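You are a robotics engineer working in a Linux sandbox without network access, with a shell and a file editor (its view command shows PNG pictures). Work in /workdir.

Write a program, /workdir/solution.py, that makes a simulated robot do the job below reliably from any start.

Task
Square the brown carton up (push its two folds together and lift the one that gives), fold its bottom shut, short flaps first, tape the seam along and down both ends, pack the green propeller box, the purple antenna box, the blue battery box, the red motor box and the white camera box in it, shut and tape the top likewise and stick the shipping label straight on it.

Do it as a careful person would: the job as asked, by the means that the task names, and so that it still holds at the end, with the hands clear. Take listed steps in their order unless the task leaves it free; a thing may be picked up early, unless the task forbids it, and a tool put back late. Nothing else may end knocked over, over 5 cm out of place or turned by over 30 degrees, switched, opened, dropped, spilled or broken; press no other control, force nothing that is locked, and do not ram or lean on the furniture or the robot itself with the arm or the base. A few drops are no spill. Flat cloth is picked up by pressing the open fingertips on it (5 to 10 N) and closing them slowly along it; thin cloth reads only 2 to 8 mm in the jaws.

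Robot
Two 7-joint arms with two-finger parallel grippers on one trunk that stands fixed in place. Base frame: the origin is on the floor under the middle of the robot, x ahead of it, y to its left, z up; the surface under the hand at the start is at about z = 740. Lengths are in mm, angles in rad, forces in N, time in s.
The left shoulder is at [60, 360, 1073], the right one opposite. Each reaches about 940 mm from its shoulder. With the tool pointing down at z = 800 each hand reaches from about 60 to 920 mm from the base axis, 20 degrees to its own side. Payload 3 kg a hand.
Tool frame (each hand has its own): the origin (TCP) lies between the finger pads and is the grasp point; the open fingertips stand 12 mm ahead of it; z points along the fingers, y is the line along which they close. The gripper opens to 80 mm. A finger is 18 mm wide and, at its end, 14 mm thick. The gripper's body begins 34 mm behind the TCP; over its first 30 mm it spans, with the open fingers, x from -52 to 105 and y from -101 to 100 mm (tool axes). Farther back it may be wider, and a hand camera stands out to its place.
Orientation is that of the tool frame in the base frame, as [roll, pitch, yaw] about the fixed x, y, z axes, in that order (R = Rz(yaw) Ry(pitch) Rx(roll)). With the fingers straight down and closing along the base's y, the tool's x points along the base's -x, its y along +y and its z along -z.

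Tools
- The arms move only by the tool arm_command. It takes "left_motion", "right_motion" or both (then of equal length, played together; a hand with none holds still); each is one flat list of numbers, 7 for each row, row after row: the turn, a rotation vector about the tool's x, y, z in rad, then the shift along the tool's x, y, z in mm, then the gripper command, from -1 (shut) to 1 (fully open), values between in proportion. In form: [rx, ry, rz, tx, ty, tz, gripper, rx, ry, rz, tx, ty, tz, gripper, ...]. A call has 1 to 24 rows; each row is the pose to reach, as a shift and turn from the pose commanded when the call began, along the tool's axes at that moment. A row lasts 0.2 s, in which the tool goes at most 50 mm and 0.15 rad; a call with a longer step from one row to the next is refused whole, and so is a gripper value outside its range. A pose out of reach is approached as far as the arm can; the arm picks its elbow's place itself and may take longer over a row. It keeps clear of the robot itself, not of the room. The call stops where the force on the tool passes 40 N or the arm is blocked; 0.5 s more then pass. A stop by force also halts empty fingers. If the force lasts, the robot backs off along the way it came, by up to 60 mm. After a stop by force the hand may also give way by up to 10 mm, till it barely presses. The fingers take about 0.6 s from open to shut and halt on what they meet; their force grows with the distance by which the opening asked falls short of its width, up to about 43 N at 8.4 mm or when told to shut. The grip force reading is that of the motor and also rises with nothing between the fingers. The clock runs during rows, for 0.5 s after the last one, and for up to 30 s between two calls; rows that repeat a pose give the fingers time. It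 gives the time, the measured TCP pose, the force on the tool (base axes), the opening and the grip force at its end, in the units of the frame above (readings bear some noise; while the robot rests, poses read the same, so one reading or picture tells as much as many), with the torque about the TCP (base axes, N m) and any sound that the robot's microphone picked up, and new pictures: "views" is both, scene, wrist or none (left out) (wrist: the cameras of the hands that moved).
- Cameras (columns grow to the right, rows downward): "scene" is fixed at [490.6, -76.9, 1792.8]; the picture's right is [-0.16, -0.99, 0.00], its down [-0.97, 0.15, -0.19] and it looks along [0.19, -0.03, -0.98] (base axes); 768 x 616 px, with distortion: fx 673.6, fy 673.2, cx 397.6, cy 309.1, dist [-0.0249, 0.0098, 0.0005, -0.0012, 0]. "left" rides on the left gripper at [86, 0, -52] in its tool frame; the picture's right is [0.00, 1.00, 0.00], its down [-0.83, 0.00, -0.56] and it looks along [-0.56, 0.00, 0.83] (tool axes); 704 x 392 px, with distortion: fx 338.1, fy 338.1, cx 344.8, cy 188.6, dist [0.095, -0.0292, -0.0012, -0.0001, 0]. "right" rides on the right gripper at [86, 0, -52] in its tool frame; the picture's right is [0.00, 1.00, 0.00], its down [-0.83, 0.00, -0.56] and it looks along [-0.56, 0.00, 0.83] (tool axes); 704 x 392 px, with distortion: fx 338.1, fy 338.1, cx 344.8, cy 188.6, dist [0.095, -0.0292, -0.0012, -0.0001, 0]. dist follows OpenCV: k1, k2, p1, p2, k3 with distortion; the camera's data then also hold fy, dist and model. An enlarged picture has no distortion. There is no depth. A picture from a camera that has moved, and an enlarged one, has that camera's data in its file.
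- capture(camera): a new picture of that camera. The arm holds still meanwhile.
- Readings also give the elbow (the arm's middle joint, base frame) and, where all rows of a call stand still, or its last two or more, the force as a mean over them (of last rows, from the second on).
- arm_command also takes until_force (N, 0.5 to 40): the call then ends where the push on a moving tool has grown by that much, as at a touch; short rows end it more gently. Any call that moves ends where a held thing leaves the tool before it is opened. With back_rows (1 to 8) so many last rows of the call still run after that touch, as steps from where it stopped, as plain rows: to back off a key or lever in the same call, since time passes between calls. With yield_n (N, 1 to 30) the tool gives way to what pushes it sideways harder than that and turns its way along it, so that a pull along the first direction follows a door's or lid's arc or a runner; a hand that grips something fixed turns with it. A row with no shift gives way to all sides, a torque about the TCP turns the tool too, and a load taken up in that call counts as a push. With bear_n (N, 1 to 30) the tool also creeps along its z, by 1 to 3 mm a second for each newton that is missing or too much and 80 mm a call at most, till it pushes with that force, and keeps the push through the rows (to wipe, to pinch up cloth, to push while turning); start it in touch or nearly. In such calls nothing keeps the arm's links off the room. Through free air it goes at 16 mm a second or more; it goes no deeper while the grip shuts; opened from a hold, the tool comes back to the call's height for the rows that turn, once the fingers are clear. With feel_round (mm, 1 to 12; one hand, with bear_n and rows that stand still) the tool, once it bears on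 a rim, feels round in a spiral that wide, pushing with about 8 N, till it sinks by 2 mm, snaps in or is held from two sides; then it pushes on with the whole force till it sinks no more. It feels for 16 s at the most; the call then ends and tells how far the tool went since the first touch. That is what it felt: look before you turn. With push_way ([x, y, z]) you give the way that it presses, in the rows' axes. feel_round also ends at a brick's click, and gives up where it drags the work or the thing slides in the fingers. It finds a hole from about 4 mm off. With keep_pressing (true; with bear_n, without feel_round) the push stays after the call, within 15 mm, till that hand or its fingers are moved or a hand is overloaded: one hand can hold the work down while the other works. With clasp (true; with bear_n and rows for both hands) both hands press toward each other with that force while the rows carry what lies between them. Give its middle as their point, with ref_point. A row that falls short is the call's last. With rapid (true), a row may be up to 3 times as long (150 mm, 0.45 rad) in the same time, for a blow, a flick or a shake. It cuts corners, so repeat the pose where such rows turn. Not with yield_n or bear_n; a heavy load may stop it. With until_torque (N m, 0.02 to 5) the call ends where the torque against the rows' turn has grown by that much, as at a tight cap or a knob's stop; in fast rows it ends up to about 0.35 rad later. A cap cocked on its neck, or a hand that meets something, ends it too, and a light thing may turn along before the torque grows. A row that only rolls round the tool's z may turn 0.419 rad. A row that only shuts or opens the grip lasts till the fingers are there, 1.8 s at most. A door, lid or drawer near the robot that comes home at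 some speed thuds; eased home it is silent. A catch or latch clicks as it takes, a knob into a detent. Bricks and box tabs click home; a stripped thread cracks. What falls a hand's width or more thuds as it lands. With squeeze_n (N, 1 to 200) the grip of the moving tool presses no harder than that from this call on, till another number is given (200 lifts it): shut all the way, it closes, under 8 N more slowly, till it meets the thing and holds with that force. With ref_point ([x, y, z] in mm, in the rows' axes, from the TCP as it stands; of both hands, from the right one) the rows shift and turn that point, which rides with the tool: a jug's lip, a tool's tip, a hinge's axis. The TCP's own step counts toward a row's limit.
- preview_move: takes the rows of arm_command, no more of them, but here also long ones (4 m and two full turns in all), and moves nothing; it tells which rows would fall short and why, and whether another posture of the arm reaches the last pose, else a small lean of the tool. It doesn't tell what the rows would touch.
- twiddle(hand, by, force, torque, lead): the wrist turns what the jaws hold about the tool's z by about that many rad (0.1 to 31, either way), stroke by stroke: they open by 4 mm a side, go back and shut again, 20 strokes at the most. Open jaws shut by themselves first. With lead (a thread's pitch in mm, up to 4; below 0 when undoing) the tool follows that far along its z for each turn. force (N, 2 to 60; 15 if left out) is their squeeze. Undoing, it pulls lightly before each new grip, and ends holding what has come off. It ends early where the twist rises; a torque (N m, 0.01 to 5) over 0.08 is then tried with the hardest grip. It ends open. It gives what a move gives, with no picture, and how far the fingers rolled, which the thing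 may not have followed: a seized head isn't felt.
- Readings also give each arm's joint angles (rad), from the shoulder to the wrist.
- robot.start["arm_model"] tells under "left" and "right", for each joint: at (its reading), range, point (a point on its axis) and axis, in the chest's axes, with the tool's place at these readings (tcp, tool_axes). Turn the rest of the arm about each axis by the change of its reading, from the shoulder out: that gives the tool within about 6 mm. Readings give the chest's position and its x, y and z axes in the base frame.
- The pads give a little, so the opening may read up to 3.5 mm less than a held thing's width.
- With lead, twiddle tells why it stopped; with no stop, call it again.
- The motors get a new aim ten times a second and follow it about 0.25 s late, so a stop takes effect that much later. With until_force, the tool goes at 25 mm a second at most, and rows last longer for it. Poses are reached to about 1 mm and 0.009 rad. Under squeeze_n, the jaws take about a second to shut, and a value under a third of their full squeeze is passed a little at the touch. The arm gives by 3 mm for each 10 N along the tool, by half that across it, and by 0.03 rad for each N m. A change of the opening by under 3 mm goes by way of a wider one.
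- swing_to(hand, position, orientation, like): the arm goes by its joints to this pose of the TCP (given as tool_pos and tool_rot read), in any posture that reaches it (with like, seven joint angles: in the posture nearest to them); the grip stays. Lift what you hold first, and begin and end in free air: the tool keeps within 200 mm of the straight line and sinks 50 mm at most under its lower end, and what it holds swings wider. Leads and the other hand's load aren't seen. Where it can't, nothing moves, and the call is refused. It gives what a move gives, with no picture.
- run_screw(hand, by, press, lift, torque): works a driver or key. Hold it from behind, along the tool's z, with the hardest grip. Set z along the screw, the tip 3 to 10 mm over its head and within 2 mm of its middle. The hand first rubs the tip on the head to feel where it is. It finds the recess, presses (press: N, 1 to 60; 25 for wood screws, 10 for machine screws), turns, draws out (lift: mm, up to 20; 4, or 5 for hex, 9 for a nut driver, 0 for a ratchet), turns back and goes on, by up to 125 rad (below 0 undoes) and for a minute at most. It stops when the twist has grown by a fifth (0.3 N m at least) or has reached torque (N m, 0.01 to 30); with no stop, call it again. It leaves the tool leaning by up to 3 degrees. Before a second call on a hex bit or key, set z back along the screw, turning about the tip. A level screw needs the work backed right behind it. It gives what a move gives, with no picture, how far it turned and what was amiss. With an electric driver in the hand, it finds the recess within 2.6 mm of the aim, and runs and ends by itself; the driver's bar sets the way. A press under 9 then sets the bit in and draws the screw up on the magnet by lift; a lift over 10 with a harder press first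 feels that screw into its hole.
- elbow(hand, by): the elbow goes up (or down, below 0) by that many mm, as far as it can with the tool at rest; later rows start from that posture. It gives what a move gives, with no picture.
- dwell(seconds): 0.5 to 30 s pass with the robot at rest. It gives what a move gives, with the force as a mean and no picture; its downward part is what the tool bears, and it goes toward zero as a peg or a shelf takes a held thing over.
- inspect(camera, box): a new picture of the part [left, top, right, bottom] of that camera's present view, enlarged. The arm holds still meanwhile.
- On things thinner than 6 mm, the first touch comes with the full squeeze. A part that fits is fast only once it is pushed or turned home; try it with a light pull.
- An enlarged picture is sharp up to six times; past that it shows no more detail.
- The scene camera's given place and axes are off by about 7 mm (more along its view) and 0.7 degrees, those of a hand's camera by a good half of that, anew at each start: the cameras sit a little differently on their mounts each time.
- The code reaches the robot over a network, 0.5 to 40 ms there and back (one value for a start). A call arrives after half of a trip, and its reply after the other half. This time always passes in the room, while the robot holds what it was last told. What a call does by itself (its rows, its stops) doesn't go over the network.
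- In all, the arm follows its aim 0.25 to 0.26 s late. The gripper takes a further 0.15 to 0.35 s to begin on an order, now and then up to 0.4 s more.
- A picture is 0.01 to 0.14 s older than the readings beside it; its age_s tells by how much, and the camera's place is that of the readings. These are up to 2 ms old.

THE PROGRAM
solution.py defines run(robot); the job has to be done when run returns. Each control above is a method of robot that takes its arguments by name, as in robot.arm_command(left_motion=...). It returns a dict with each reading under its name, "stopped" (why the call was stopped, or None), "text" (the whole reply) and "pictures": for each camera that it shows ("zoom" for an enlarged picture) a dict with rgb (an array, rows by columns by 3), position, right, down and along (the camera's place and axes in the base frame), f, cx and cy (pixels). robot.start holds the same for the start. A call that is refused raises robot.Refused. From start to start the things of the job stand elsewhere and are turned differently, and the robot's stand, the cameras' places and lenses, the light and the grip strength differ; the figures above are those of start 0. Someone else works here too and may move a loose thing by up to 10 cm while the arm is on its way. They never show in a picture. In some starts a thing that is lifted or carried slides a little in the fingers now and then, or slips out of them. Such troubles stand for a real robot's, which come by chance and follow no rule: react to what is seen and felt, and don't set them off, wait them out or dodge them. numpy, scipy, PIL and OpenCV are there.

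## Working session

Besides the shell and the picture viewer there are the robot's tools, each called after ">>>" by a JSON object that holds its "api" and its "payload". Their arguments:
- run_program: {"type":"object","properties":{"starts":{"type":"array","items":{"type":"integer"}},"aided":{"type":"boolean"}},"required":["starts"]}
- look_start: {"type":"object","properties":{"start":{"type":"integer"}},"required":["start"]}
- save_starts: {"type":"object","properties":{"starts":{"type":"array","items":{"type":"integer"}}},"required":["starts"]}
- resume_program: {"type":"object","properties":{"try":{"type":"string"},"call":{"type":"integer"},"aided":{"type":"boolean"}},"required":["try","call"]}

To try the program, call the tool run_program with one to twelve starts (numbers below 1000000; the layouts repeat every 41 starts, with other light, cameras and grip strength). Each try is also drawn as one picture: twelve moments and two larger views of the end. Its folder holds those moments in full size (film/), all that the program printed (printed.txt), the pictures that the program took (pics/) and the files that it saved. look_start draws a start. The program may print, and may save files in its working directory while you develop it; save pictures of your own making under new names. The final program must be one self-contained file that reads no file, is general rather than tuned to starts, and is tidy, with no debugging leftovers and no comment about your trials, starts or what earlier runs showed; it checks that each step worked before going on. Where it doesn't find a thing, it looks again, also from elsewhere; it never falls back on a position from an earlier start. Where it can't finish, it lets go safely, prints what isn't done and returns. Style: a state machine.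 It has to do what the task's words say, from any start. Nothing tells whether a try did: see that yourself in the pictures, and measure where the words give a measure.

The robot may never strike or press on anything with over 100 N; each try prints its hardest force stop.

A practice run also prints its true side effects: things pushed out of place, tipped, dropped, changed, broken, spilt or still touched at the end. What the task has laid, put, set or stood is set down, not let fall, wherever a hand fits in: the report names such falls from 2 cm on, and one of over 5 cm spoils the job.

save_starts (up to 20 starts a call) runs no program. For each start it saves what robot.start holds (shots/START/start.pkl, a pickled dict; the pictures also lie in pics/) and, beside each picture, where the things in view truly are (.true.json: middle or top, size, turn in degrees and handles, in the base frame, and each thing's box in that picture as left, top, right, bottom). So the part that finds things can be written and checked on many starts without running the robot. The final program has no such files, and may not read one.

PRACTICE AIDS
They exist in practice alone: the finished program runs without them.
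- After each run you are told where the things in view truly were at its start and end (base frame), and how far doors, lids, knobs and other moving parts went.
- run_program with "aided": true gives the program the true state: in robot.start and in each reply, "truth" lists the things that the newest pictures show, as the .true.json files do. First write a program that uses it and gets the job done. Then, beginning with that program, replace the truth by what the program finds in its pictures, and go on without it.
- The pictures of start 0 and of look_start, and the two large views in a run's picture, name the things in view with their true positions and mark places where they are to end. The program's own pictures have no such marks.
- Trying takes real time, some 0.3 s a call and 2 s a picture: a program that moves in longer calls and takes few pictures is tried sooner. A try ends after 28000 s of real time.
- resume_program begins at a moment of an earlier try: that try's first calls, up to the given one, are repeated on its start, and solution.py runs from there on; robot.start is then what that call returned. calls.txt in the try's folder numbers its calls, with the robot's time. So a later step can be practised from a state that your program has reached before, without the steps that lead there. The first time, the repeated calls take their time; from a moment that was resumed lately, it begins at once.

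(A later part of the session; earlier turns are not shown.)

```bash
cd /workdir; wc -l src/*; cat src/70_job.py
```

```text
   139 src/10_geometry.py
   117 src/20_shapes.py
   524 src/30_vision.py
   295 src/40_paths.py
   151 src/50_arms.py
   189 src/60_planning.py
   620 src/70_job.py
  2035 total

# ---------------------------------------------------------------- the job

SURVEY = [{hand: Pose(np.array([540, y, HIGH + 20]), rot(X, 8 * SIDE[hand]) @ downward(-90 * SIDE[hand]), 80)
           for hand, y in zip(HANDS, ys)} for ys in ((400, -630), (130, -330))]
FACE = {'inverted': 'bottom', 'upright': 'top'}
STEPS = ['square the carton', 'shut the bottom', 'tape the bottom', *(f'pack the {name} box' for name in BOXES),
         'shut the top', 'tape the top', 'stick the label']
RESUME = {'slide': 'clear', 'square': 'assess', 'stand': 'assess', 'flip': 'assess', 'take_gun': 'fold_longs',
          'tape': 'fold_longs', 'stick': 'rub'}       # where to go on after trouble, if not with the same state
PATIENCE = {'clear': 20, 'pack': 9, 'slide': 6}       # how often a state may run for one step of the job
Carton = namedtuple('Carton', 'attitude place flaps skew', defaults=[(0, 0, 0, 0), 0.0])


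def sure(fit):
    return fit is not None and fit.edges > .4 and fit.colour > .3 and fit.seen > .35


class Job:
    """The state machine: each state is a method that gives the name of the next one."""

    def __init__(self, robot):
        self.robot, self.arms, self.table = robot, Arms(robot), Table()
        self.eyes = Eyes(robot, self.arms)
        self.carton = None
        self.squaring_place = self.route = None
        self.loads = {}             # per hand, the pose at which it can set down what it holds
        self.clasping = False
        self.todo = list(STEPS)
        self.visits = Counter()

    def run(self, state='survey'):
        while state:
            self.visits[state, self.todo[0]] += 1
            if self.visits[state, self.todo[0]] > PATIENCE.get(state, 4):
                break
            try:
                state = getattr(self, state)()
            except (Trouble, self.robot.Refused) as trouble:
                print(f'{state}: {trouble}')
                self.let_go()
                state = RESUME.get(state, state)
        self.let_go()
        print('Not done: ' + ', '.join(self.todo) if self.todo else 'The job is done.')

    def finished(self, step):
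        if step in self.todo:
            self.todo.remove(step)

    # ------------------------------------------------------------ looking

    def carton_blocks(self):
        if self.carton.attitude == 'flat':
            return placed(flat_shape().hull, self.carton.place)
        return placed(carton_shape(self.carton.attitude, self.carton.flaps, self.carton.skew).blocks, self.carton.place)

    def travel(self, **poses):
        self.arms.travel(poses, HIGH if self.carton.attitude == 'inverted' else HIGH - 70)

    def pictures_from(self, **poses):
        self.travel(**poses)
        return [self.eyes.look(hand) for hand in poses]

    def watch_pose(self, hand, side_on=None):
        """From the hand's side at the carton, with the wrist turned as it is unless told otherwise."""
        if side_on is None:
            side_on = self.arms.pose(hand).axes[:, 0] @ (SIDE[hand] * Y - Z) < -.5
        axes = sideways(hand, 70) if side_on else downward(-90 * SIDE[hand], -16)
        middle = {'flat': TABLE, 'lying': TABLE + 80, 'inverted': TABLE + 150, 'upright': TABLE + 90}
        return gaze(self.carton.place(z=middle[self.carton.attitude]), axes, 400)

    def fit_carton(self, views, carton, radius):
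        """The carton as these views show it near a guess, and the evidence for it."""
        if carton.attitude == 'flat':
            fit = (find_large(flat_shape(), views, carton.place, radius, np.arange(-180, 180, 6)) if radius
                   else find_near(flat_shape(), views, carton.place))
            return carton._replace(place=fit.place), fit.edges - .1
        fit = find_carton(views, carton.attitude, carton.place, carton.flaps, carton.skew, radius)
        return Carton(carton.attitude, fit.place, fit.extra[:4], fit.extra[4]), fit.edges

    def locate_carton(self, views=None, others=()):
        """Find the carton, which may also be in one of some other states. Looks from elsewhere if need be."""
        for attempt in range(3):
            if attempt or not views:
                views = self.pictures_from(**{hand: self.watch_pose(hand, (None, False, True)[attempt]) for hand in HANDS})
            for radius in (0, 130):
                carton, evidence = max((self.fit_carton(views, guess, radius) for guess in (self.carton, *others)),
                                       key=lambda found: found[1])
                if evidence > .3:
                    self.carton = carton
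                    return views
        raise Trouble('the carton is not to be seen')

    def recognise(self, name, views):
        """Note where these views show a loose thing. Tells whether they do."""
        table, screens = self.table, self.carton_blocks() if self.carton.attitude != 'flat' else ()
        last = table.places.get(name)
        fit = last and find_near(table.shape(name), views, last, screens)
        if not sure(fit) and name in BOXES:
            length, width, height = BOXES[name]
            for size in ((length, width, height), (length, height, width)):
                fit = find_box(views, name, size, screens)
                if sure(fit):
                    table.sizes[name] = size
                    break
        elif not sure(fit):
            fit = find_gun(views, screens) if name == 'gun' else find_feeder(views)
        if sure(fit):
            table.places[name] = fit.place
        return sure(fit)

    def find(self, name, hand):
        """Look for a thing from where the hand is, then from farther off and from other sides."""
        point = self.table.places[name](z=TABLE) if name in self.table.places else np.array([620, 100, TABLE])
        poses = [drawn_in(hand, gaze(point, downward(azimuth * SIDE[hand]), 460)) for azimuth in (0, -90)]
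        if self.recognise(name, [self.eyes.look(hand)]):
            return
        for pose in poses + [poses_of_both[hand] for poses_of_both in SURVEY]:
            if self.recognise(name, self.pictures_from(**{hand: pose})):
                return
        raise Trouble(f'the {name} thing is not to be seen')

    def reach_for(self, name, hand, pose, offset):
        """Bring a hand near its pose at a thing and look again. Gives the corrected pose, or None if the thing has moved."""
        before, near = self.table.places[name], pose.shifted(offset)
        self.travel(**{hand: near})
        self.find(name, hand)
        now = self.table.places[name]
        stayed = now.gap(before) < 10 and abs(wrap(now.yaw - before.yaw)) < 8
        return pose.carried(before, now) if stayed and np.linalg.norm(self.arms.pose(hand).point - near.point) < 25 else None

    # ------------------------------------------------------------ handling

    def rest(self, hand):
        if np.linalg.norm(self.arms.pose(hand).point - REST[hand].point) > 20:
            self.travel(**{hand: REST[hand]})

    def pick_up(self, hand, pose, width, squeeze):
        self.arms.go(hand, pose.back(35))
        self.arms.go(hand, pose.back(25))
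        if self.arms.go(hand, pose, until_force=8, step=5, loaded=True):
            raise Trouble('something is in the way of the fingers')
        if abs(self.arms.grip(hand, 0, squeeze_n=squeeze) + 1.5 - width) > 5:
            raise Trouble(f'the fingers shut to {self.arms.opening(hand):.0f} mm instead of {width} mm')
        self.loads[hand] = pose

    def set_down(self, hand):
        pose = self.loads[hand]
        held = pose.opened(None)
        self.travel(**{hand: held.shifted(35 * Z)})
        self.arms.go(hand, held.shifted(22 * Z))
        self.arms.touch(hand, held.shifted(-8 * Z), 4)
        del self.loads[hand]
        self.arms.grip(hand, pose.opening)
        self.arms.go(hand, self.arms.pose(hand).back(40).opened(None))

    def press_and_slide(self, hand, path, force):
        """Set the fingertips on a thing and take it along."""
        self.arms.go(hand, path[0].shifted(12 * Z))
        if not self.arms.touch(hand, path[0].shifted(-10 * Z), 3):
            raise Trouble('the fingers found nothing to press on')
        sunk = (self.arms.pose(hand).point - path[0].point) * Z
        self.arms.bear(hand, [pose.shifted(sunk) for pose in path[:1] * 4 + path[1:]], -Z, force, step=12, turn=4)
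        self.arms.go(hand, self.arms.pose(hand).shifted(30 * Z).opened(None))

    def rearrange(self, names, good):
        """Make one move that brings some boxes nearer to good places."""
        move = self.table.rearrangement(names, good, self.carton_blocks())
        self.rest('right' if move.hand == 'left' else 'left')
        pose = self.reach_for(move.name, move.hand, move.pose, -70 * move.pose.axes[:, 2])
        if pose is None:
            return
        goal = pose.carried(self.table.places[move.name], move.place)
        if move.lifted:
            self.pick_up(move.hand, pose, pose.opening - 24, 25)
            self.arms.go(move.hand, pose.shifted(60 * Z).opened(None), step=20, loaded=True)
            self.loads[move.hand] = goal
            self.set_down(move.hand)
        else:
            self.press_and_slide(move.hand, [pose, goal], 4)
        self.table.places[move.name] = move.place
        self.arms.go(move.hand, drawn_in(move.hand, goal.back(90).opened(80)))
        self.find(move.name, move.hand)

    def carry(self, pose_of, half, start, end, lift):
        """Clasp the carton between both hands and set it down anew; start and end are (place, height, twist)."""
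        def both(stages, **options):
            self.arms.move({hand: [pose_of(hand, half + gap, z + up, twist).within(place)
                                   for (place, z, twist), gap, up in stages] for hand in HANDS}, **options)

        self.travel(**{hand: pose_of(hand, half + 60, start[1] + 110, start[2]).within(start[0]) for hand in HANDS})
        both([(start, 45, 40), (start, 30, 0)])
        both([(start, 18, 0)])
        both([(start, -4.5, 0)] * 3, step=6, loaded=True)
        if (self.arms.force('left') - self.arms.force('right')) @ start[0].axes[:, 1] < 4:
            raise Trouble('the hands do not hold the carton')
        self.clasping = True
        way = [((start[0].toward(end[0], share), lift, np.interp(share, [0, 1], [start[2], end[2]])), -4.5, 0)
               for share in np.linspace(0, 1, 13)]
        both(way + [(end, -4.5, 8)], step=25, loaded=True)
        both([(end, -4.5, 0)], step=4, loaded=True)
        self.clasping = False
        both([(end, 20, 0), (end, 50, 30)], step=20, loaded=True)

    def let_go(self):
        """Set down whatever is held, and take both hands clear."""
        arms = self.arms

        def unclasp():
            arms.move({hand: [arms.aim[hand].shifted(-130 * Z)] for hand in HANDS}, until_force=5, step=5, loaded=True)

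        def withdraw(hand):
            arms.go(hand, drawn_in(hand, arms.pose(hand).back(25).shifted(10 * Z).opened(None)))

        def unload(hand):
            if hand in self.loads and arms.opening(hand) > 8:
                arms.rise([hand], HIGH + 60 if self.carton.attitude == 'inverted' else HIGH)
                self.set_down(hand)
            self.loads.pop(hand, None)
            arms.grip(hand, max(arms.opening(hand), 12))

        actions = [unclasp] if self.clasping else []
        actions += [functools.partial(action, hand) for action in (withdraw, unload) for hand in HANDS[::-1]]
        self.clasping = False
        for action in actions + [lambda: arms.travel(REST)]:
            try:
                action()
            except (Trouble, self.robot.Refused) as trouble:
                print(f'while letting go: {trouble}')

    # ------------------------------------------------------------ states

    def survey(self):
        """Calibrate the hands' cameras, find everything and choose where to work."""
        eyes, table = self.eyes, self.table
        mounted = {hand: eyes.mount(hand) for hand in HANDS}
        views = {hand: [] for hand in HANDS}
        for poses in SURVEY:
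            self.arms.travel(poses)
            for hand in HANDS:
                mounted[hand] = mounted[hand] or eyes.mount(hand)
                views[hand].append(eyes.look(hand))
        for hand in HANDS:
            eyes.learn_wood(hand, views[hand])
        flat = find_large(flat_shape(), [views['left'][1], *views['right']], Place(620, -220, 0), 250,
                          np.arange(-180, 180, 6)).place
        self.carton = Carton('flat', flat)
        from_sides = self.locate_carton()
        flat = self.carton.place
        from_front = self.pictures_from(**{hand: gaze(flat(z=TABLE) + 135 * SIDE[hand] * Y, downward(), 400)
                                           for hand in HANDS})
        for hand, *pair in zip(HANDS, from_sides, from_front):
            views[hand] += pair
            eyes.trim(hand, views[hand], flat_shape(), flat)
        self.locate_carton(from_sides + from_front)
        overview = views['left'][:2] + views['right'][:2]
        table.edge = find_table_edge(overview)
        table.places['board'] = find_large(table.shape('board'), [*overview[1:], *from_front], Place(880, -250, 0), 200,
                                           np.arange(-35, 36, 4)).place
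        table.places['shirts'] = find_large(table.shape('shirts'), views['left'][:1], Place(700, 350, 0), 200, [0]).place
        for name in ('gun', 'feeder', *BOXES):
            if not self.recognise(name, overview):
                self.rest('left' if name == 'gun' else 'right')
                self.find(name, 'right' if name == 'gun' else 'left')
        table.choose_spot()
        self.squaring_place = table.choose_squaring_place()
        return 'clear'

    def clear(self):
        """Move the boxes out of the room that the work on the carton needs."""
        table = self.table
        self.route = table.choose_route(self.carton.place, self.squaring_place)
        needed = np.vstack([balls_within(np.vstack(table.work_balls()), table.spot), table.sweep(self.route),
                            balls_within(table.squaring_balls(), self.squaring_place)])

        def room(name, place):
            return clearance(needed, placed(table.shape(name).hull, place))

        names = [name for name in BOXES if room(name, table.places[name]) < 8 or name in table.far_boxes()]
        if names:
            self.rearrange(names, lambda name, place: room(name, place) > 25 and table.packing_grasp(name, place, table.spot))
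            return 'clear'
        return 'slide'

    def slide(self):
        """Slide the flat carton to the place where it is squared."""
        before = self.carton.place
        self.locate_carton()
        here = self.carton.place
        if here.gap(before) > 25:
            return 'clear'
        if here.gap(self.squaring_place) < 15 and abs(wrap(here.yaw - self.squaring_place.yaw)) < 7:
< truncated lines 302-355 >
...verted', spot.moved(turn=90), skew=3)
        return 'assess'

    def fold_shorts(self):
        attitude = self.carton.attitude
        least, rest = {'inverted': (66, 76), 'upright': (44, 52)}[attitude]
        for _ in range(3):
            place = self.carton.place
            self.travel(**{hand: short_flap_path(hand, attitude)[0].within(place) for hand in HANDS})
            self.arms.both(lambda hand: short_flap_path(hand, attitude)[1:2], place)
            self.arms.both(lambda hand: short_flap_path(hand, attitude)[2:], place, step=10)
            self.carton = self.carton._replace(flaps=(rest, rest, *self.carton.flaps[2:]))
            self.locate_carton()
            if min(self.carton.flaps[:2]) > least:
                break
        return 'turn' if attitude == 'inverted' else 'fold_longs'

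    def turn(self):
        """Turn the inverted carton lengthwise by one of its long flaps."""
        here, spot = self.carton.place, self.table.spot
        if here.gap(spot) < 15 and abs(here.yaw - spot.yaw) < 6:
            return 'fold_longs'
        wall = rot(Z, -self.carton.skew) @ [0, -HALF_SHORT, MIDDLE['inverted'] + LONG_HINGE]
        grasp = Pose(wall + rot(X, -self.carton.flaps[2]) @ Z * 63, DOWN, 50)
        self.travel(left=REST['left'], right=grasp.within(here).back(60))
        self.pick_up('right', grasp.within(here), CARD, 200)
        del self.loads['right']
        held = grasp.opened(0)
        self.arms.go('right', *(held.shifted(6 * Z).within(here.toward(spot, share)) for share in np.linspace(0, 1, 19)),
                     held.within(spot), loaded=True)
        self.arms.grip('right', 40)
        self.carton = self.carton._replace(place=spot)
        self.locate_carton()
        return 'turn'

    def fold_longs(self):
        """Bend the long flaps flat; the left hand then holds both down while the right one leaves."""
        arms = self.arms
        if self.visits['fold_longs', self.todo[0]] > 1 or self.todo[0].startswith('tape'):
            self.locate_carton()
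        attitude, place, flaps, _ = self.carton
        paths = {hand: [pose.within(place) for pose in closing_path(hand, attitude, angle)]
                 for hand, angle in zip(HANDS, flaps[:1:-1])}

        def close(*hands):
            self.travel(**{hand: paths[hand][0] for hand in hands})
            arms.move({hand: paths[hand][1:2] for hand in hands})
            arms.move({hand: paths[hand][2:3] for hand in hands}, step=15)
            arms.move({hand: paths[hand][3:] for hand in hands}, step=15, loaded=True)
            if max(np.linalg.norm(arms.force(hand)) for hand in hands) > 18:
                raise Trouble('the long flaps do not go down')

        if attitude == 'upright' and min(flaps[2:]) < -25:
            hold = [fingertip([0, 45, MIDDLE[attitude] + SHORT_HINGE + up], downward(-90, -10), 80).within(place)
                    for up in (110, 62, 1)]
            self.travel(left=hold[0], right=paths['right'][0])
            arms.go('left', hold[1])
            arms.go('left', hold[2], step=12)
            close('right')
            arms.go('left', hold[0].shifted(place.axes @ [0, 100, 30]), loaded=True)
            close('left')
        else:
            close(*HANDS)
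        arms.go('left', *(long_flap_pose('left', attitude, *stage).within(place)
                          for stage in ((70, 45), (45, 45), (20, 45), (0, 45, 15), (0, 130, 60))), loaded=True)
        self.travel(left=straddle_pose(attitude, 0, 30, 110).within(place))
        arms.go('left', straddle_pose(attitude, 0, 8, 60).within(place))
        arms.go('left', straddle_pose(attitude, 0, 8).within(place))
        arms.go('left', *(straddle_pose(attitude, angle).within(place) for angle in range(0, 91, 10)),
                straddle_pose(attitude, 90, 0, -7).within(place), step=8, loaded=True)
        if not 4 < arms.force('left')[2] < 30:
            raise Trouble('the left hand does not hold the flaps down')
        arms.go('right', *(long_flap_pose('right', attitude, *stage).within(place) for stage in ((90, 45, 15), (0, 150, 70))))
        self.carton = self.carton._replace(flaps=(90,) * 4)
        self.finished(f'shut the {FACE[attitude]}')
        return 'take_gun'

    def take_gun(self):
        grasp = Pose(GUN_GRIP + GUN_HEIGHT * Z, DOWN, 60)
        pose = self.reach_for('gun', 'right', grasp.within(self.table.places['gun']), 130 * Z)
        if pose is None:
            return 'take_gun'
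        self.pick_up('right', pose, 22, 200)
        self.arms.go('right', drawn_in('right', pose.shifted(280 * Z).opened(0)), step=30, loaded=True)
        return 'tape'

    def tape(self):
        """Roll the tape up the far end, along the seam and down the near end, and cut it."""
        arms, (attitude, place, _, _) = self.arms, self.carton
        top, lengthwise = top_of(attitude), place.axes[:, 0]

        def roller(x, up, lean, y=0.0):
            return gun_pose(x, top + up, lean, y).within(place)

        def reached():
            pose = arms.pose('right')
            x, _, z = place.local(pose.point + pose.axes @ DOWN @ (ROLLER - GUN_GRIP))
            return x, z - top

        def feel(x, up, lean):
            if not arms.touch('right', roller(x, up, lean), 3):
                raise Trouble('the roller did not meet the carton')
            return reached()

        arms.go('right', roller(80, 60, 0, -200), roller(FAR_WALL + 20, 35, 0), roller(FAR_WALL + 20, -10, 8),
                roller(FAR_WALL + 18, -WALL_TAPE, FAR_LEAN))
        arms.go('right', roller(FAR_WALL + 12, -WALL_TAPE, FAR_LEAN))
        x, up = feel(FAR_WALL - 25, -WALL_TAPE, FAR_LEAN)
        slip = x - FAR_WALL
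        arms.bear('right', [roller(x, up, FAR_LEAN)] * 4 + [roller(x, -6, FAR_LEAN)], -lengthwise, 4.5, step=5)
        arms.go('right', roller(x + 2, 8, FAR_LEAN), roller(x, 22, 10), roller(103 + slip, 24, 2), step=6)
        x, up = feel(103 + slip, -5, 2)
        arms.bear('right', [roller(x, up, 2)] * 4 + [roller(slip - 5, up, 2)], -Z, 8, step=6, keep_pressing=True)

        held = arms.pose('left').opened(None)
        arms.go('left', held.shifted(30 * Z), held.shifted(place.axes @ [-20, 120, 60]),
                *(steady_pose(attitude, *stage).within(place) for stage in ((50, 60), (20,))))
        arms.go('left', steady_pose(attitude, 10).within(place))
        arms.go('left', steady_pose(attitude, -8).within(place), step=5, loaded=True)

        x, up = reached()
        along = [roller(np.interp(share, [0, 1], [x, slip * .6 - 103]), up, np.interp(share, [0, 1], [2, NEAR_LEAN]))
                 for share in np.linspace(0, 1, 8)]
        arms.bear('right', along[:1] * 2 + along, -Z, 6.5, step=8, turn=2.5)
        x, up = reached()
        arms.go('right', roller(x - 8, up + 3, NEAR_LEAN), roller(x - 28, up, NEAR_LEAN),
                roller(x - 28, up - 21, NEAR_LEAN), step=5)
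        x, down = feel(x, up - 21, NEAR_LEAN)
        arms.bear('right', [roller(x, down, NEAR_LEAN)] * 4 + [roller(x, up - 12 - WALL_TAPE, NEAR_LEAN)],
                  lengthwise, 4.5, step=5)
        x, up = reached()
        arms.go('right', roller(x - 1, up, -29), turn=2.3)
        arms.go('right', roller(x - 35, up, -29), step=6, loaded=True)
        arms.go('right', roller(x - 45, 40, -20), roller(-60, 60, 0, -220))
        arms.go('left', *(steady_pose(attitude, *stage).within(place) for stage in ((20,), (100, 100))), loaded=True)
        return 'put_gun'

    def put_gun(self):
        if 'right' in self.loads:
            self.set_down('right')
        return 'check_tape'

    def check_tape(self):
        attitude, place = self.carton[:2]
        top = top_of(attitude)
        views = self.pictures_from(**{hand: gaze(place(70 * SIDE[hand], 0, top - 20),
                                                 downward(place.yaw - 90 * SIDE[hand] - 45, -25), 290) for hand in HANDS})
        self.locate_carton(views)
        covers = []
        for hand, view in zip(HANDS, views):
            seam = np.array([(x * SIDE[hand], 0, top) for x in range(0, 96, 5)], float)
            end = np.array([(108.6 * SIDE[hand], 0, top - down) for down in range(15, 46, 3)], float)
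            covers += [tape_cover(view, self.carton.place, points) for points in (seam, end)]
        if min(covers) < .5 and self.visits['check_tape', self.todo[0]] == 1:
            return 'fold_longs'
        if min(covers) < .5:
            print(f'The tape on the {FACE[attitude]} may have a gap.')
        self.finished(f'tape the {FACE[attitude]}')
        return 'flip' if attitude == 'inverted' else 'peel'

    def flip(self):
        """Turn the carton over, its taped bottom down."""
        self.carry(flip_pose, HALF_SHORT + CARD / 2, (self.carton.place, MIDDLE['inverted'] - FLIP_OFFSET, -180),
                   (self.table.spot, MIDDLE['upright'] + FLIP_OFFSET, 0), TABLE + 185)
        self.carton = Carton('upright', self.table.spot)
        return 'assess'

    def spread(self):
        place = self.carton.place
        self.travel(**{hand: spreading_path(hand)[0].within(place) for hand in HANDS})
        self.arms.both(lambda hand: spreading_path(hand)[1:2], place)
        self.arms.both(lambda hand: spreading_path(hand)[2:3], place)
        self.arms.both(lambda hand: spreading_path(hand)[3:], place, step=15, loaded=True)
        self.carton = self.carton._replace(flaps=SPREAD)
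        self.locate_carton()
        return 'pack' if max(self.carton.flaps[2:]) < -55 else 'spread'

    def pack(self):
        """See what is in the carton, and put the next box in."""
        arms, table = self.arms, self.table
        above = gaze(self.carton.place(z=TABLE + 20), downward(self.carton.place.yaw, 22), 330)
        views = self.pictures_from(left=above, right=self.watch_pose('right', True))
        self.locate_carton(views)
        for name, (length, width, _) in BOXES.items():
            if area_inside(views[0], name, self.carton.place) > .35 * length * width:
                self.finished(f'pack the {name} box')
                table.places.pop(name, None)
        if not table.loose_boxes():
            return 'fold_shorts'
        name = table.loose_boxes()[0]
        while not table.packing_grasp(name, table.places[name], self.carton.place):
            self.rearrange([name], lambda box, place: table.packing_grasp(box, place, self.carton.place))
            return 'pack'
        grasp = table.packing_grasp(name, table.places[name], self.carton.place)
        pose = self.reach_for(name, 'left', grasp, -70 * grasp.axes[:, 2])
        if pose is None:
            return 'pack'
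        width = pose.opening - 24
        self.pick_up('left', pose, width, 25)
        arms.go('left', pose.shifted(60 * Z).opened(None), step=20, loaded=True)
        _, x, y = PACKING[name]
        inside = Pose(np.array([x, y, TABLE + 72]), downward(0 if x > 0 else -180))
        self.travel(left=inside.within(self.carton.place).raised(TABLE + 250))
        self.carton, _ = self.fit_carton([self.eyes.look(hand) for hand in HANDS], self.carton, 0)
        inside = inside.within(self.carton.place)
        arms.go('left', inside.shifted(110 * Z))
        arms.go('left', inside, until_force=4, step=5)
        if arms.pose('left').point[2] > inside.point[2] + 16:
            raise Trouble(f'the {name} box does not go down into the carton')
        del self.loads['left']
        arms.grip('left', width + 5)
        arms.go('left', inside.shifted(170 * Z), step=25, loaded=True)
        return 'pack'

    def peel(self):
        """Pinch the label's free end and draw it off the feeder."""
        arms = self.arms
        self.rest('right')
        pose = label_pinch_pose().within(self.table.places['feeder'])
        pose = self.reach_for('feeder', 'left', pose, 50 * Z - 50 * pose.axes[:, 2])
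        if pose is None:
            return 'peel'
        feeder = self.table.places['feeder']
        arms.go('left', pose.back(45))
        arms.go('left', pose.back(30))
        arms.go('left', pose, step=8, loaded=True)
        arms.go('left', *(pose.shifted(up * Z).opened(0) for up in (0, 3, 6, 9, 10, 10, 10)), squeeze_n=200, loaded=True)
        arms.go('left', *(pose.shifted(feeder.axes @ [x, 0, up]).opened(0) for x, up in ((0, 15), (5, 35), (-5, 70), (-20, 120))),
                step=6, loaded=True)
        left_behind = feeder.all(circle(20, 0, LABEL_HEIGHT, 20))
        if self.eyes.look('left').colour_at('white', left_behind).mean() > .5:
            raise Trouble('the label is still on the feeder')
        return 'stick'

    def stick(self):
        """Lay the label on, far end first; the right hand holds it there while the left one lets go."""
        arms = self.arms
        self.travel(left=label_laying_pose(0, 150).within(self.carton.place), right=self.watch_pose('right', True))
        self.carton, _ = self.fit_carton([self.eyes.look(hand) for hand in HANDS], self.carton, 0)
        place = self.carton.place
        arms.go('left', label_laying_pose(0, 95).within(place))
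        arms.go('left', *(label_laying_pose(*stage).within(place)
                          for stage in ((0, 69), (-10, 58), (-19, 44), (-26, 30), (-30, 21), (-32, 15))), step=5)
        press = fingertip([36, 23, top_of('upright')], sideways('right', 60), 4, -9).within(place)
        arms.go('right', press.shifted(place.axes @ [0, -80, 60]), press.shifted(15 * Z))
        arms.go('right', press.shifted(8 * Z))
        arms.go('right', press.shifted(-4 * Z), step=3, loaded=True)
        arms.go('left', *[label_laying_pose(-32, 17, 10).within(place)] * 4,
                label_laying_pose(-65, 20).within(place), step=3, loaded=True)
        arms.go('left', label_laying_pose(-80, 120).within(place), loaded=True)
        arms.go('right', press.shifted(15 * Z), press.shifted(place.axes @ [0, -150, 100]), loaded=True)
        return 'rub'

    def rub(self):
        """Press the label on all along, and see that it lies straight."""
        top = top_of('upright')
        views = self.locate_carton()
        place = self.carton.place
        label = find_large(label_shape(top), views, place.moved(0, 38), 40, np.arange(-20, 21, 4))
        if label.colour < .3:
            raise Trouble('the label is not on the carton')
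        dabs = [fingertip([x, 0, top], DOWN, 20).within(label.place) for x in (38, 19, 0, -19, -38)]
        self.travel(left=dabs[0].shifted(40 * Z), right=self.watch_pose('right', True))
        for dab in dabs:
            self.arms.go('left', dab.shifted(10 * Z))
            self.arms.go('left', *[dab.shifted(-4 * Z)] * 3, dab.shifted(10 * Z), step=4, loaded=True)
        views = self.locate_carton()
        label = find_near(label_shape(top), views, label.place)
        if sure(label) and abs(wrap(label.place.yaw - self.carton.place.yaw, 180)) < 6:
            self.finished('stick the label')
        return None


def run(robot):
    Job(robot).run()
```

```bash
cd /workdir; sed -n 296,360p src/70_job.py; cat src/40_paths.py
```

```text
        press = fingertip([0, -25, TABLE + 12], downward(quarter), 80)
        path = [press.within(a.toward(b, share)) for a, b in zip(route, route[1:]) for share in np.linspace(0, 1, 5)]
        self.travel(left=REST['left'], right=path[0].shifted(50 * Z))
        self.press_and_slide('right', path, 12)
        self.carton = self.carton._replace(place=route[-1])
        self.locate_carton()
        self.route = [self.carton.place, self.squaring_place]
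        return 'slide'

    def square(self):
        """Push the folds together, lift the one that gives, and bend the carton past square."""
        arms, before = self.arms, self.carton.place
        self.locate_carton(self.pictures_from(**{hand: fold_pose(hand, 2, 0, -10).within(before).shifted(170 * Z).opened(80)
                                                 for hand in HANDS}))
        place = self.carton.place
        if place.gap(before) > 25:
            return 'clear'
        for gap, up in ((14, 20), (10, 4), (7, 0), (5, 0)):
            arms.both(lambda hand: [fold_pose(hand, 2, 0, -gap).shifted(up * Z)], place)
        arms.both(squaring_path, place, step=12, turn=4.5, loaded=True)
        for hand, shifts in (('right', ((0, -30, 0), (0, -50, 20), (0, -100, 50))), ('left', ((0, 25, 0), (0, 60, 100)))):
            arms.go(hand, *(arms.aim[hand].shifted(place.axes @ shift) for shift in shifts), step=6, loaded=True)
        self.carton = Carton('lying', place.moved(0, 46), skew=-16)
        return 'assess'

    def assess(self):
        """See how the carton lies, and go on from there."""
        spot, place = self.table.spot, self.carton.place
        if 'square the carton' in self.todo:
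            flat = place if self.carton.attitude == 'flat' else place.moved(0, -46)
            guesses = [Carton('flat', flat)] + [Carton('lying', flat.moved(0, 46), skew=skew) for skew in (-8, -25, -34)]
        elif 'tape the bottom' in self.todo:
            guesses = [Carton('lying', self.squaring_place.moved(0, 46), skew=-8), Carton('inverted', spot.moved(turn=90))]
        else:
            guesses = [Carton('inverted', place, (90,) * 4), Carton('upright', spot)]
        self.locate_carton(others=guesses)
        attitude = self.carton.attitude
        if attitude != 'flat':
            self.finished('square the carton')
        if attitude == 'inverted':
            return 'fold_shorts' if 'tape the bottom' in self.todo else 'flip'
        return {'flat': 'clear', 'lying': 'stand', 'upright': 'spread'}[attitude]

    def stand(self):
        """Stand the carton on the spot, bottom up and crosswise."""
        lying, spot = self.carton, self.table.spot
        middle = TABLE + CARD / 2 + HALF_SHORT * np.cos(np.radians(lying.skew))
        start = lying.place.moved(0, STAND_OFFSET * np.tan(np.radians(lying.skew)))
        self.carry(clasp_pose, HALF_LONG + CARD / 2, (start, middle + STAND_OFFSET, -45),
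                   (spot.moved(STAND_OFFSET), MIDDLE['inverted'] - 1, 45), TABLE + 190)
        self.carton = Carton('inverted', spot.moved(turn=90), skew=3)
        return 'assess'

    def fold_shorts(self):
        attitude = self.carton.attitude
        least, rest = {'inverted': (66, 76), 'upright': (44, 52)}[attitude]
        for _ in range(3):
            place = self.carton.place
            self.travel(**{hand: short_flap_path(hand, attitude)[0].within(place) for hand in HANDS})
            self.arms.both(lambda hand: short_flap_path(hand, attitude)[1:2], place)
            self.arms.both(lambda hand: short_flap_path(hand, attitude)[2:], place, step=10)
            self.carton = self.carton._replace(flaps=(rest, rest, *self.carton.flaps[2:]))
            self.locate_carton()
            if min(self.carton.flaps[:2]) > least:
                break

# ---------------------------------------------------------------- hand poses and paths

DOWN = np.diag([-1.0, 1.0, -1.0])       # fingers down, closing along y, the camera toward -x
SHOULDERS = {hand: np.array([60, 360 * SIDE[hand], 1073]) for hand in HANDS}
CAMERA = np.array([86, 0, -52.0])       # in the tool's frame
GAZE = unit([-.45, 0, .89])             # the middle of the picture's part above the fingers
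HIGH = TABLE + 370                      # clear of everything on the table
GUN_GRIP = np.array([-40, -17.6, 0])    # in the gun's frame
ROLLER = np.array([142, -51, 0])
ROLLER_RADIUS = 12.0
FAR_WALL = HALF_LONG + CARD / 2 + ROLLER_RADIUS     # the roller's x on an end wall
FAR_LEAN, NEAR_LEAN = 15.0, -50.0       # of the gun at the two end walls
WALL_TAPE = 65.0                        # how far down the end walls the tape goes
STAND_OFFSET = 42.0                     # of the clasp from the lying carton's middle, upward
FLIP_OFFSET = 21.0                      # of the clasp from half the walls' height, toward the top


class Pose(namedtuple('Pose', 'point axes opening', defaults=[None])):
    """A pose of a tool; an opening of None leaves the fingers as they are."""

    def shifted(self, by):
        return self._replace(point=self.point + by)

    def back(self, by):
        return self.shifted(-by * self.axes[:, 2])

    def raised(self, z):
        return self._replace(point=at_height(self.point, max(z, self.point[2])))

    def opened(self, opening):
        return self._replace(opening=opening)

    def within(self, place):
        return Pose(place.all(self.point), place.axes @ self.axes, self.opening)

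    def carried(self, old, new):
        """The same pose relative to a thing that went from one place to another."""
        return Pose(old.local(self.point), old.axes.T @ self.axes, self.opening).within(new)


def fingertip(point, axes, opening=None, x=0.0, y=0.0):
    """The pose that brings the spot (x, y) of the fingertips' plane to a point."""
    return Pose(np.asarray(point, float) - axes @ [x, y, 12], axes, opening)


def downward(azimuth=0.0, pitch=0.0):
    return rot(Z, azimuth) @ rot(Y, pitch) @ DOWN


def sideways(hand, lean, twist=0.0):
    """The hand comes from its own side, leaning by this much from upright, the camera on top."""
    return rot(Y, twist) @ rot(X, -SIDE[hand] * lean) @ downward(90 * SIDE[hand])


def gaze(point, axes, distance):
    """The pose from which the hand's camera sees a point."""
    return Pose(point - axes @ (CAMERA + GAZE * distance), axes, 80)


def azimuth_of(axes):
    return np.degrees(np.arctan2(-axes[0, 1], axes[1, 1]))


def easy_posture(hand, pose):
    """The joint angles (rad) that reach a pose with the elbow about on top, and how strained they are."""
    s, z = SIDE[hand], pose.axes[:, 2]
    last = np.linspace(-3.35, 1.8, 52)
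    out = -np.outer(np.cos(last), pose.axes[:, 0]) - s * np.outer(np.sin(last), pose.axes[:, 1])
    hinge = np.outer(np.cos(last), pose.axes[:, 1]) - s * np.outer(np.sin(last), pose.axes[:, 0])
    wrist = pose.back(207).point - 88 * out - SHOULDERS[hand]
    span, level = np.linalg.norm(wrist, axis=1), np.hypot(wrist[:, 0], wrist[:, 1])
    dip = np.arccos(np.minimum((span ** 2 + 47600) / (786 * span), 1)) + .21 - np.arcsin(wrist[:, 2] / span)
    ahead = wrist * [1, 1, 0] / level[:, None]
    forearm = ahead * np.cos(dip)[:, None] - np.outer(np.sin(dip), Z)
    over = ahead * np.sin(dip)[:, None] + np.outer(np.cos(dip), Z)
    roll = -s * np.arctan2((hinge * over).sum(1), ahead[:, 0] * hinge[:, 1] - ahead[:, 1] * hinge[:, 0])
    bend = np.arctan2((forearm * out).sum(1), forearm @ z)
    strain = np.abs((forearm * hinge).sum(1)) + np.maximum(np.abs(roll) - 2.3, 0) + np.maximum(-.15 - bend, 0)
    strain += np.maximum(240 - span, 0) / 100 + np.maximum(span - 712, 0) / 20
    k = np.argmin(strain + .08 * np.abs(roll))
    return np.array([-s * np.arctan2(wrist[k, 1], wrist[k, 0]), .1, 0, 2.1, roll[k], bend[k], last[k]]), strain[k]


def wrist_turn(hand, joints):
    """The turn from the forearm to the tool."""
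    return Rotation.from_euler('ZYZ', joints[4:] * [-SIDE[hand], 1, -SIDE[hand]])


def reach_left(hand, pose):
    """How much farther the arm could stretch."""
    x, y, z = (SHOULDERS[hand] - pose.back(207).point) @ pose.axes
    return 715 - np.hypot(np.hypot(x, y) - 88, z)


def drawn_in(hand, pose):
    """The pose, shifted toward the shoulder as far as needed to reach it."""
    while reach_left(hand, pose) < 15:
        pose = pose.shifted(10 * unit(at_height(SHOULDERS[hand] - pose.point, 0)))
    return pose


def hand_balls(pose):
    """The hand and wrist as rows of centre and radius."""
    half = (80 if pose.opening is None else pose.opening) / 2
    balls = [(0, y, z, 22) for y in (-79, -52, -26, 0, 26, 52, 79) for z in (-56, -84)]
    balls += [(-34, 0, -60, 20), (50, 0, -72, 18), (91, 0, -62, 24), (0, 0, -132, 50), (0, 0, -215, 95)]
    for s in (-1, 1):
        balls += [(0, s * (half + 7), 4, 8), (0, s * (half + 13), -11, 11), (0, s * (half + 14), -26, 12)]
        balls += [(x, s * 93, -42, 9) for x in (-11, 11)]
    balls = np.array(balls, float)
    balls[:, :3] = pose.point + balls[:, :3] @ pose.axes.T
    return balls


def block_balls(blocks, spacing=25):
    """Points on the edges of blocks, as balls without radius."""
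    lines = np.concatenate([b.edges() for b in blocks])
    points = np.vstack([points_on(lines, *sample_lines(lines, spacing)), *(b.corners() for b in blocks)])
    return np.column_stack([points, np.zeros(len(points))])


def balls_along(poses):
    return np.vstack([hand_balls(pose) for pose in poses])


def balls_within(balls, place):
    return np.column_stack([place.all(balls[:, :3]), balls[:, 3]])


def clearance(balls, blocks):
    return min((np.min(b.distance(balls[:, :3]) - balls[:, 3]) for b in blocks), default=np.inf)


def fold_pose(hand, angle, lift, bite):
    """A hand at its fold of the flat carton, opened to an angle, in the flat carton's frame.

    With a lift of 0 the long panel lies on the table, with 1 the two folds are level.
    """
    opened = np.radians(angle)
    rise = lift * np.arctan2(150 * np.sin(opened), 210 + 150 * np.cos(opened))
    hinge = np.array([0, -30, TABLE + np.interp(angle, [10, 60], [3.6, 6.6])])
    left = hinge + 210 * np.array([0, np.cos(rise), np.sin(rise)])
    right = hinge + 150 * np.array([0, -np.cos(opened - rise), np.sin(opened - rise)])
    inward = unit(right - left) * bite
    if hand == 'left':
        lean = np.clip(angle - np.degrees(rise) - 15, 8, np.interp(lift, [.3, 1], [35, 75]))
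        return fingertip(left + inward, rot(X, -lean) @ downward(-90), 50, -9)
    return fingertip(right - inward, rot(X, np.interp(angle, [10, 60], [8, 30])) @ downward(90), 50, -9)


def squaring_path(hand):
    """Push the folds together, lift the one that gives, go on past square and come back."""
    stages = [(angle, np.clip((angle - 15) / 30, 0, 1)) for angle in (2, 2, 5, 8, 11, *range(15, 136, 5), *[135] * 5)]
    stages += [(angle, 1) for angle in range(130, 109, -5)] + [(105, .8), (105, .6), (102, .4), (100, .3), (96, .2)]
    return [fold_pose(hand, angle, lift, np.interp(angle, [8, 25, 40], [9, 2, 0])) for angle, lift in stages]


def clasp_pose(hand, half, z, twist, lean=68):
    """A hand with both fingertips on a wall that is half a width from the middle."""
    return fingertip([0, SIDE[hand] * (half + 9 * abs(np.cos(np.radians(lean)))), z], sideways(hand, lean, twist), 60)


def flip_pose(hand, half, z, twist):
    return clasp_pose(hand, half, z, twist, np.interp(abs(twist), [0, 180], [68, 122]))


def short_flap_pose(hand, attitude, inward, up, roll=15):
    """One finger at a short flap, inward and up from its hinge, in the frame of the carton's long axis."""
    s, azimuth = (SIDE[hand], -90) if attitude == 'inverted' else (-SIDE[hand], -90 * SIDE[hand])
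    axes = rot(Y, roll * s) @ downward(azimuth)
    point = [s * (HALF_LONG - inward), 0, MIDDLE[attitude] + SHORT_HINGE + up]
    return fingertip(point, axes, 80, y=-40 * s * np.sign(axes[0, 1]))


def short_flap_path(hand, attitude):
    """Fold a short flap in. The empty carton's flaps are bent far past flat, so that they stay down."""
    stages = [(-38, 115, 5), (-38, 48, 5), (-25, 48, 8), (0, 44), (20, 32), (29, 15), (29, 0), (29, -9)]
    if attitude == 'inverted':
        stages += [(29, -15), (24, -30, 10), (18, -32, 7), (14, -32, 5), (10, -32, 3.5), (7, -32, 2),
                   (20, -25, 10), (29, -10)]
    return [short_flap_pose(hand, attitude, *stage) for stage in stages + [(29, 20), (20, 60, 10), (0, 115, 5)]]


def long_flap_pose(hand, attitude, angle, radius, off=0.0, x=82.0, inside=False):
    """The fingertips on the long flap at the hand's side, which is bent inward by an angle."""
    s = SIDE[hand]
    bent = rot(X, s * angle)
    normal = bent @ Y * (-s if inside else s)
    axes = sideways(hand, 45 if inside else 65)
    hinge = np.array([x, s * HALF_SHORT, MIDDLE[attitude] + LONG_HINGE])
    point = hinge + bent @ Z * radius + normal * (CARD / 2 + 9 * abs(axes[:, 0] @ normal) + off)
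    return fingertip(point, axes, 40 if inside else 6)


def spreading_path(hand):
    """Bend a long top flap far outward from the inside, so that it stays out of the hand's way."""
    stages = [(0, 150, 20), (0, 100, 20), (0, 68, 20)]
    stages += [(-angle, np.interp(angle, [0, 45, 90], [68, 62, 54])) for angle in range(0, 151, 10)]
    stages += [(-angle, 54) for angle in range(135, 50, -15)] + [(-40, 150)]
    return [long_flap_pose(hand, 'upright', *stage, x=0, inside=True) for stage in stages]


def closing_path(hand, attitude, angle, x=82.0):
    """Come behind a long flap that stands at an angle, and bend it flat."""
    if angle < -25:
        stages = [(-60, 160), (angle - 25, 105), (angle - 33, 60)]
    else:
        stages = [(0, 130, 60), (0, 45, 40), (min(angle, 45), 45, 18)]
    bends = np.linspace(max(stages[-1][0], -100), 90, int(90 - stages[-1][0]) // 10 + 1)
    stages += [(bend, np.interp(bend, [0, 50], [62 if angle < -25 else 45, 45])) for bend in bends] + [(90, 45, -2)]
    return [long_flap_pose(hand, attitude, *stage, x=x) for stage in stages]


def top_of(attitude):
    return MIDDLE[attitude] + LONG_HINGE + CARD / 2


def straddle_pose(attitude, angle, off=0.0, up=0.0):
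    """The left hand bends its long flap with one finger; at 90 degrees the other finger is on the other flap."""
    point = np.array([-80, HALF_SHORT, MIDDLE[attitude] + LONG_HINGE + up]) + rot(X, angle) @ [0, CARD / 2 + off, 37]
    return fingertip(point, DOWN, 80, y=40)


def steady_pose(attitude, up, out=0.0):
    """The left hand holds the carton down beside the seam."""
    return fingertip([10, 55 + out, top_of(attitude) + up], sideways('left', 65), 50, -9)


def gun_pose(x, z, lean, y=0.0):
    """The right hand with the gun's roller at this place; the handle leans toward +x by the angle."""
    gun = rot(Y, lean) @ np.column_stack([-Z, X, -Y])
    return Pose(np.array([x, y, z]) + gun @ (GUN_GRIP - ROLLER), gun @ DOWN)


def gun_balls(pose):
    """The gun in the hand."""
    balls = np.array([(36, 8, 0, 56), (142, -51, 0, 20), (95, -40, 0, 28), (-90, -17.6, 0, 18), (-140, -17.6, 0, 18)])
    balls[:, :3] = pose.point + (balls[:, :3] - GUN_GRIP) @ (pose.axes @ DOWN).T
    return balls


def label_pinch_pose():
    """The left hand's jaws over and under the label's free end, in the feeder's frame."""
    return fingertip([-35, 0, LABEL_HEIGHT], rot(Y, -55) @ downward(-90), 34)


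def label_laying_pose(x, up, opening=None):
    return fingertip([x, 38, top_of('upright') + up], rot(Y, -42) @ downward(-90), opening)


def work_poses():
    """The poses that bound the work round the carton's spot, in its frame: by hand, and with the gun."""
    poses = {}
    for hand in HANDS:
        poses[hand] = [flip_pose(hand, half, MIDDLE['upright'] + FLIP_OFFSET, 0) for half in (75, 110)]
        poses[hand] += spreading_path(hand)[12:19:3] + closing_path(hand, 'upright', -75)[:5]
        poses[hand] += short_flap_path(hand, 'upright')[:3]
        poses[hand] += [clasp_pose(hand, half, MIDDLE['inverted'], 45).shifted(STAND_OFFSET * X) for half in (105, 140)]
    taping = [gun_pose(x, top_of(attitude) + up, lean) for attitude in MIDDLE for x, up, lean in (
        (FAR_WALL + 14, -WALL_TAPE, FAR_LEAN), (FAR_WALL + 14, 20, FAR_LEAN),
        (-FAR_WALL - 14, 12, NEAR_LEAN), (-FAR_WALL - 30, -WALL_TAPE, NEAR_LEAN))]
    return poses, taping


def within_reach(hand, *poses):
    return all(reach_left(hand, pose) > 12 and easy_posture(hand, pose)[1] < .15 for pose in poses)


def grasps(hand, place, size, pitches, at_end):
    """Ways to take a box, each with a measure of its awkwardness.

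    At its end, a box is held by the top edge and hangs low once the hand is upright.
    """
    for quarter, pitch, roll in itertools.product(range(4), pitches, (0, -8, 8)):
        along, across = size[:2] if quarter % 2 == 0 else size[1::-1]
        if across > 50:
            continue
        turned = place.moved(turn=90 * quarter)
        axes = turned.axes @ rot(X, roll) @ downward(0, pitch)
        if at_end:
            pose = Pose(turned(along / 2, 0, TABLE + size[2]) + axes @ [4, 0, 1], axes, across + 24)
        else:
            pose = Pose(turned(z=TABLE + size[2] - 1), axes, across + 24)
        if within_reach(hand, pose, pose.back(70)):
            yield pose, abs(pitch) / 6 + abs(roll) + abs(wrap(turned.yaw + 90 * SIDE[hand])) / 60


def presses(hand, place, size):
    """Ways to set the shut fingers on a box, each with a measure of its awkwardness."""
    ends = (0, 12 - size[0] / 2, size[0] / 2 - 12)
    for x, azimuth, pitch in itertools.product(ends, range(-180, 180, 30), (0, -20, 20, -32, 32, 45)):
        pose = fingertip(place(x, 0, TABLE + size[2]), downward(azimuth, pitch), 4, -9 * np.sign(pitch))
        if within_reach(hand, pose, pose.back(70)):
            yield pose, abs(x) / 2 + abs(pitch) / 6 + abs(wrap(azimuth + 90 * SIDE[hand])) / 60
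```

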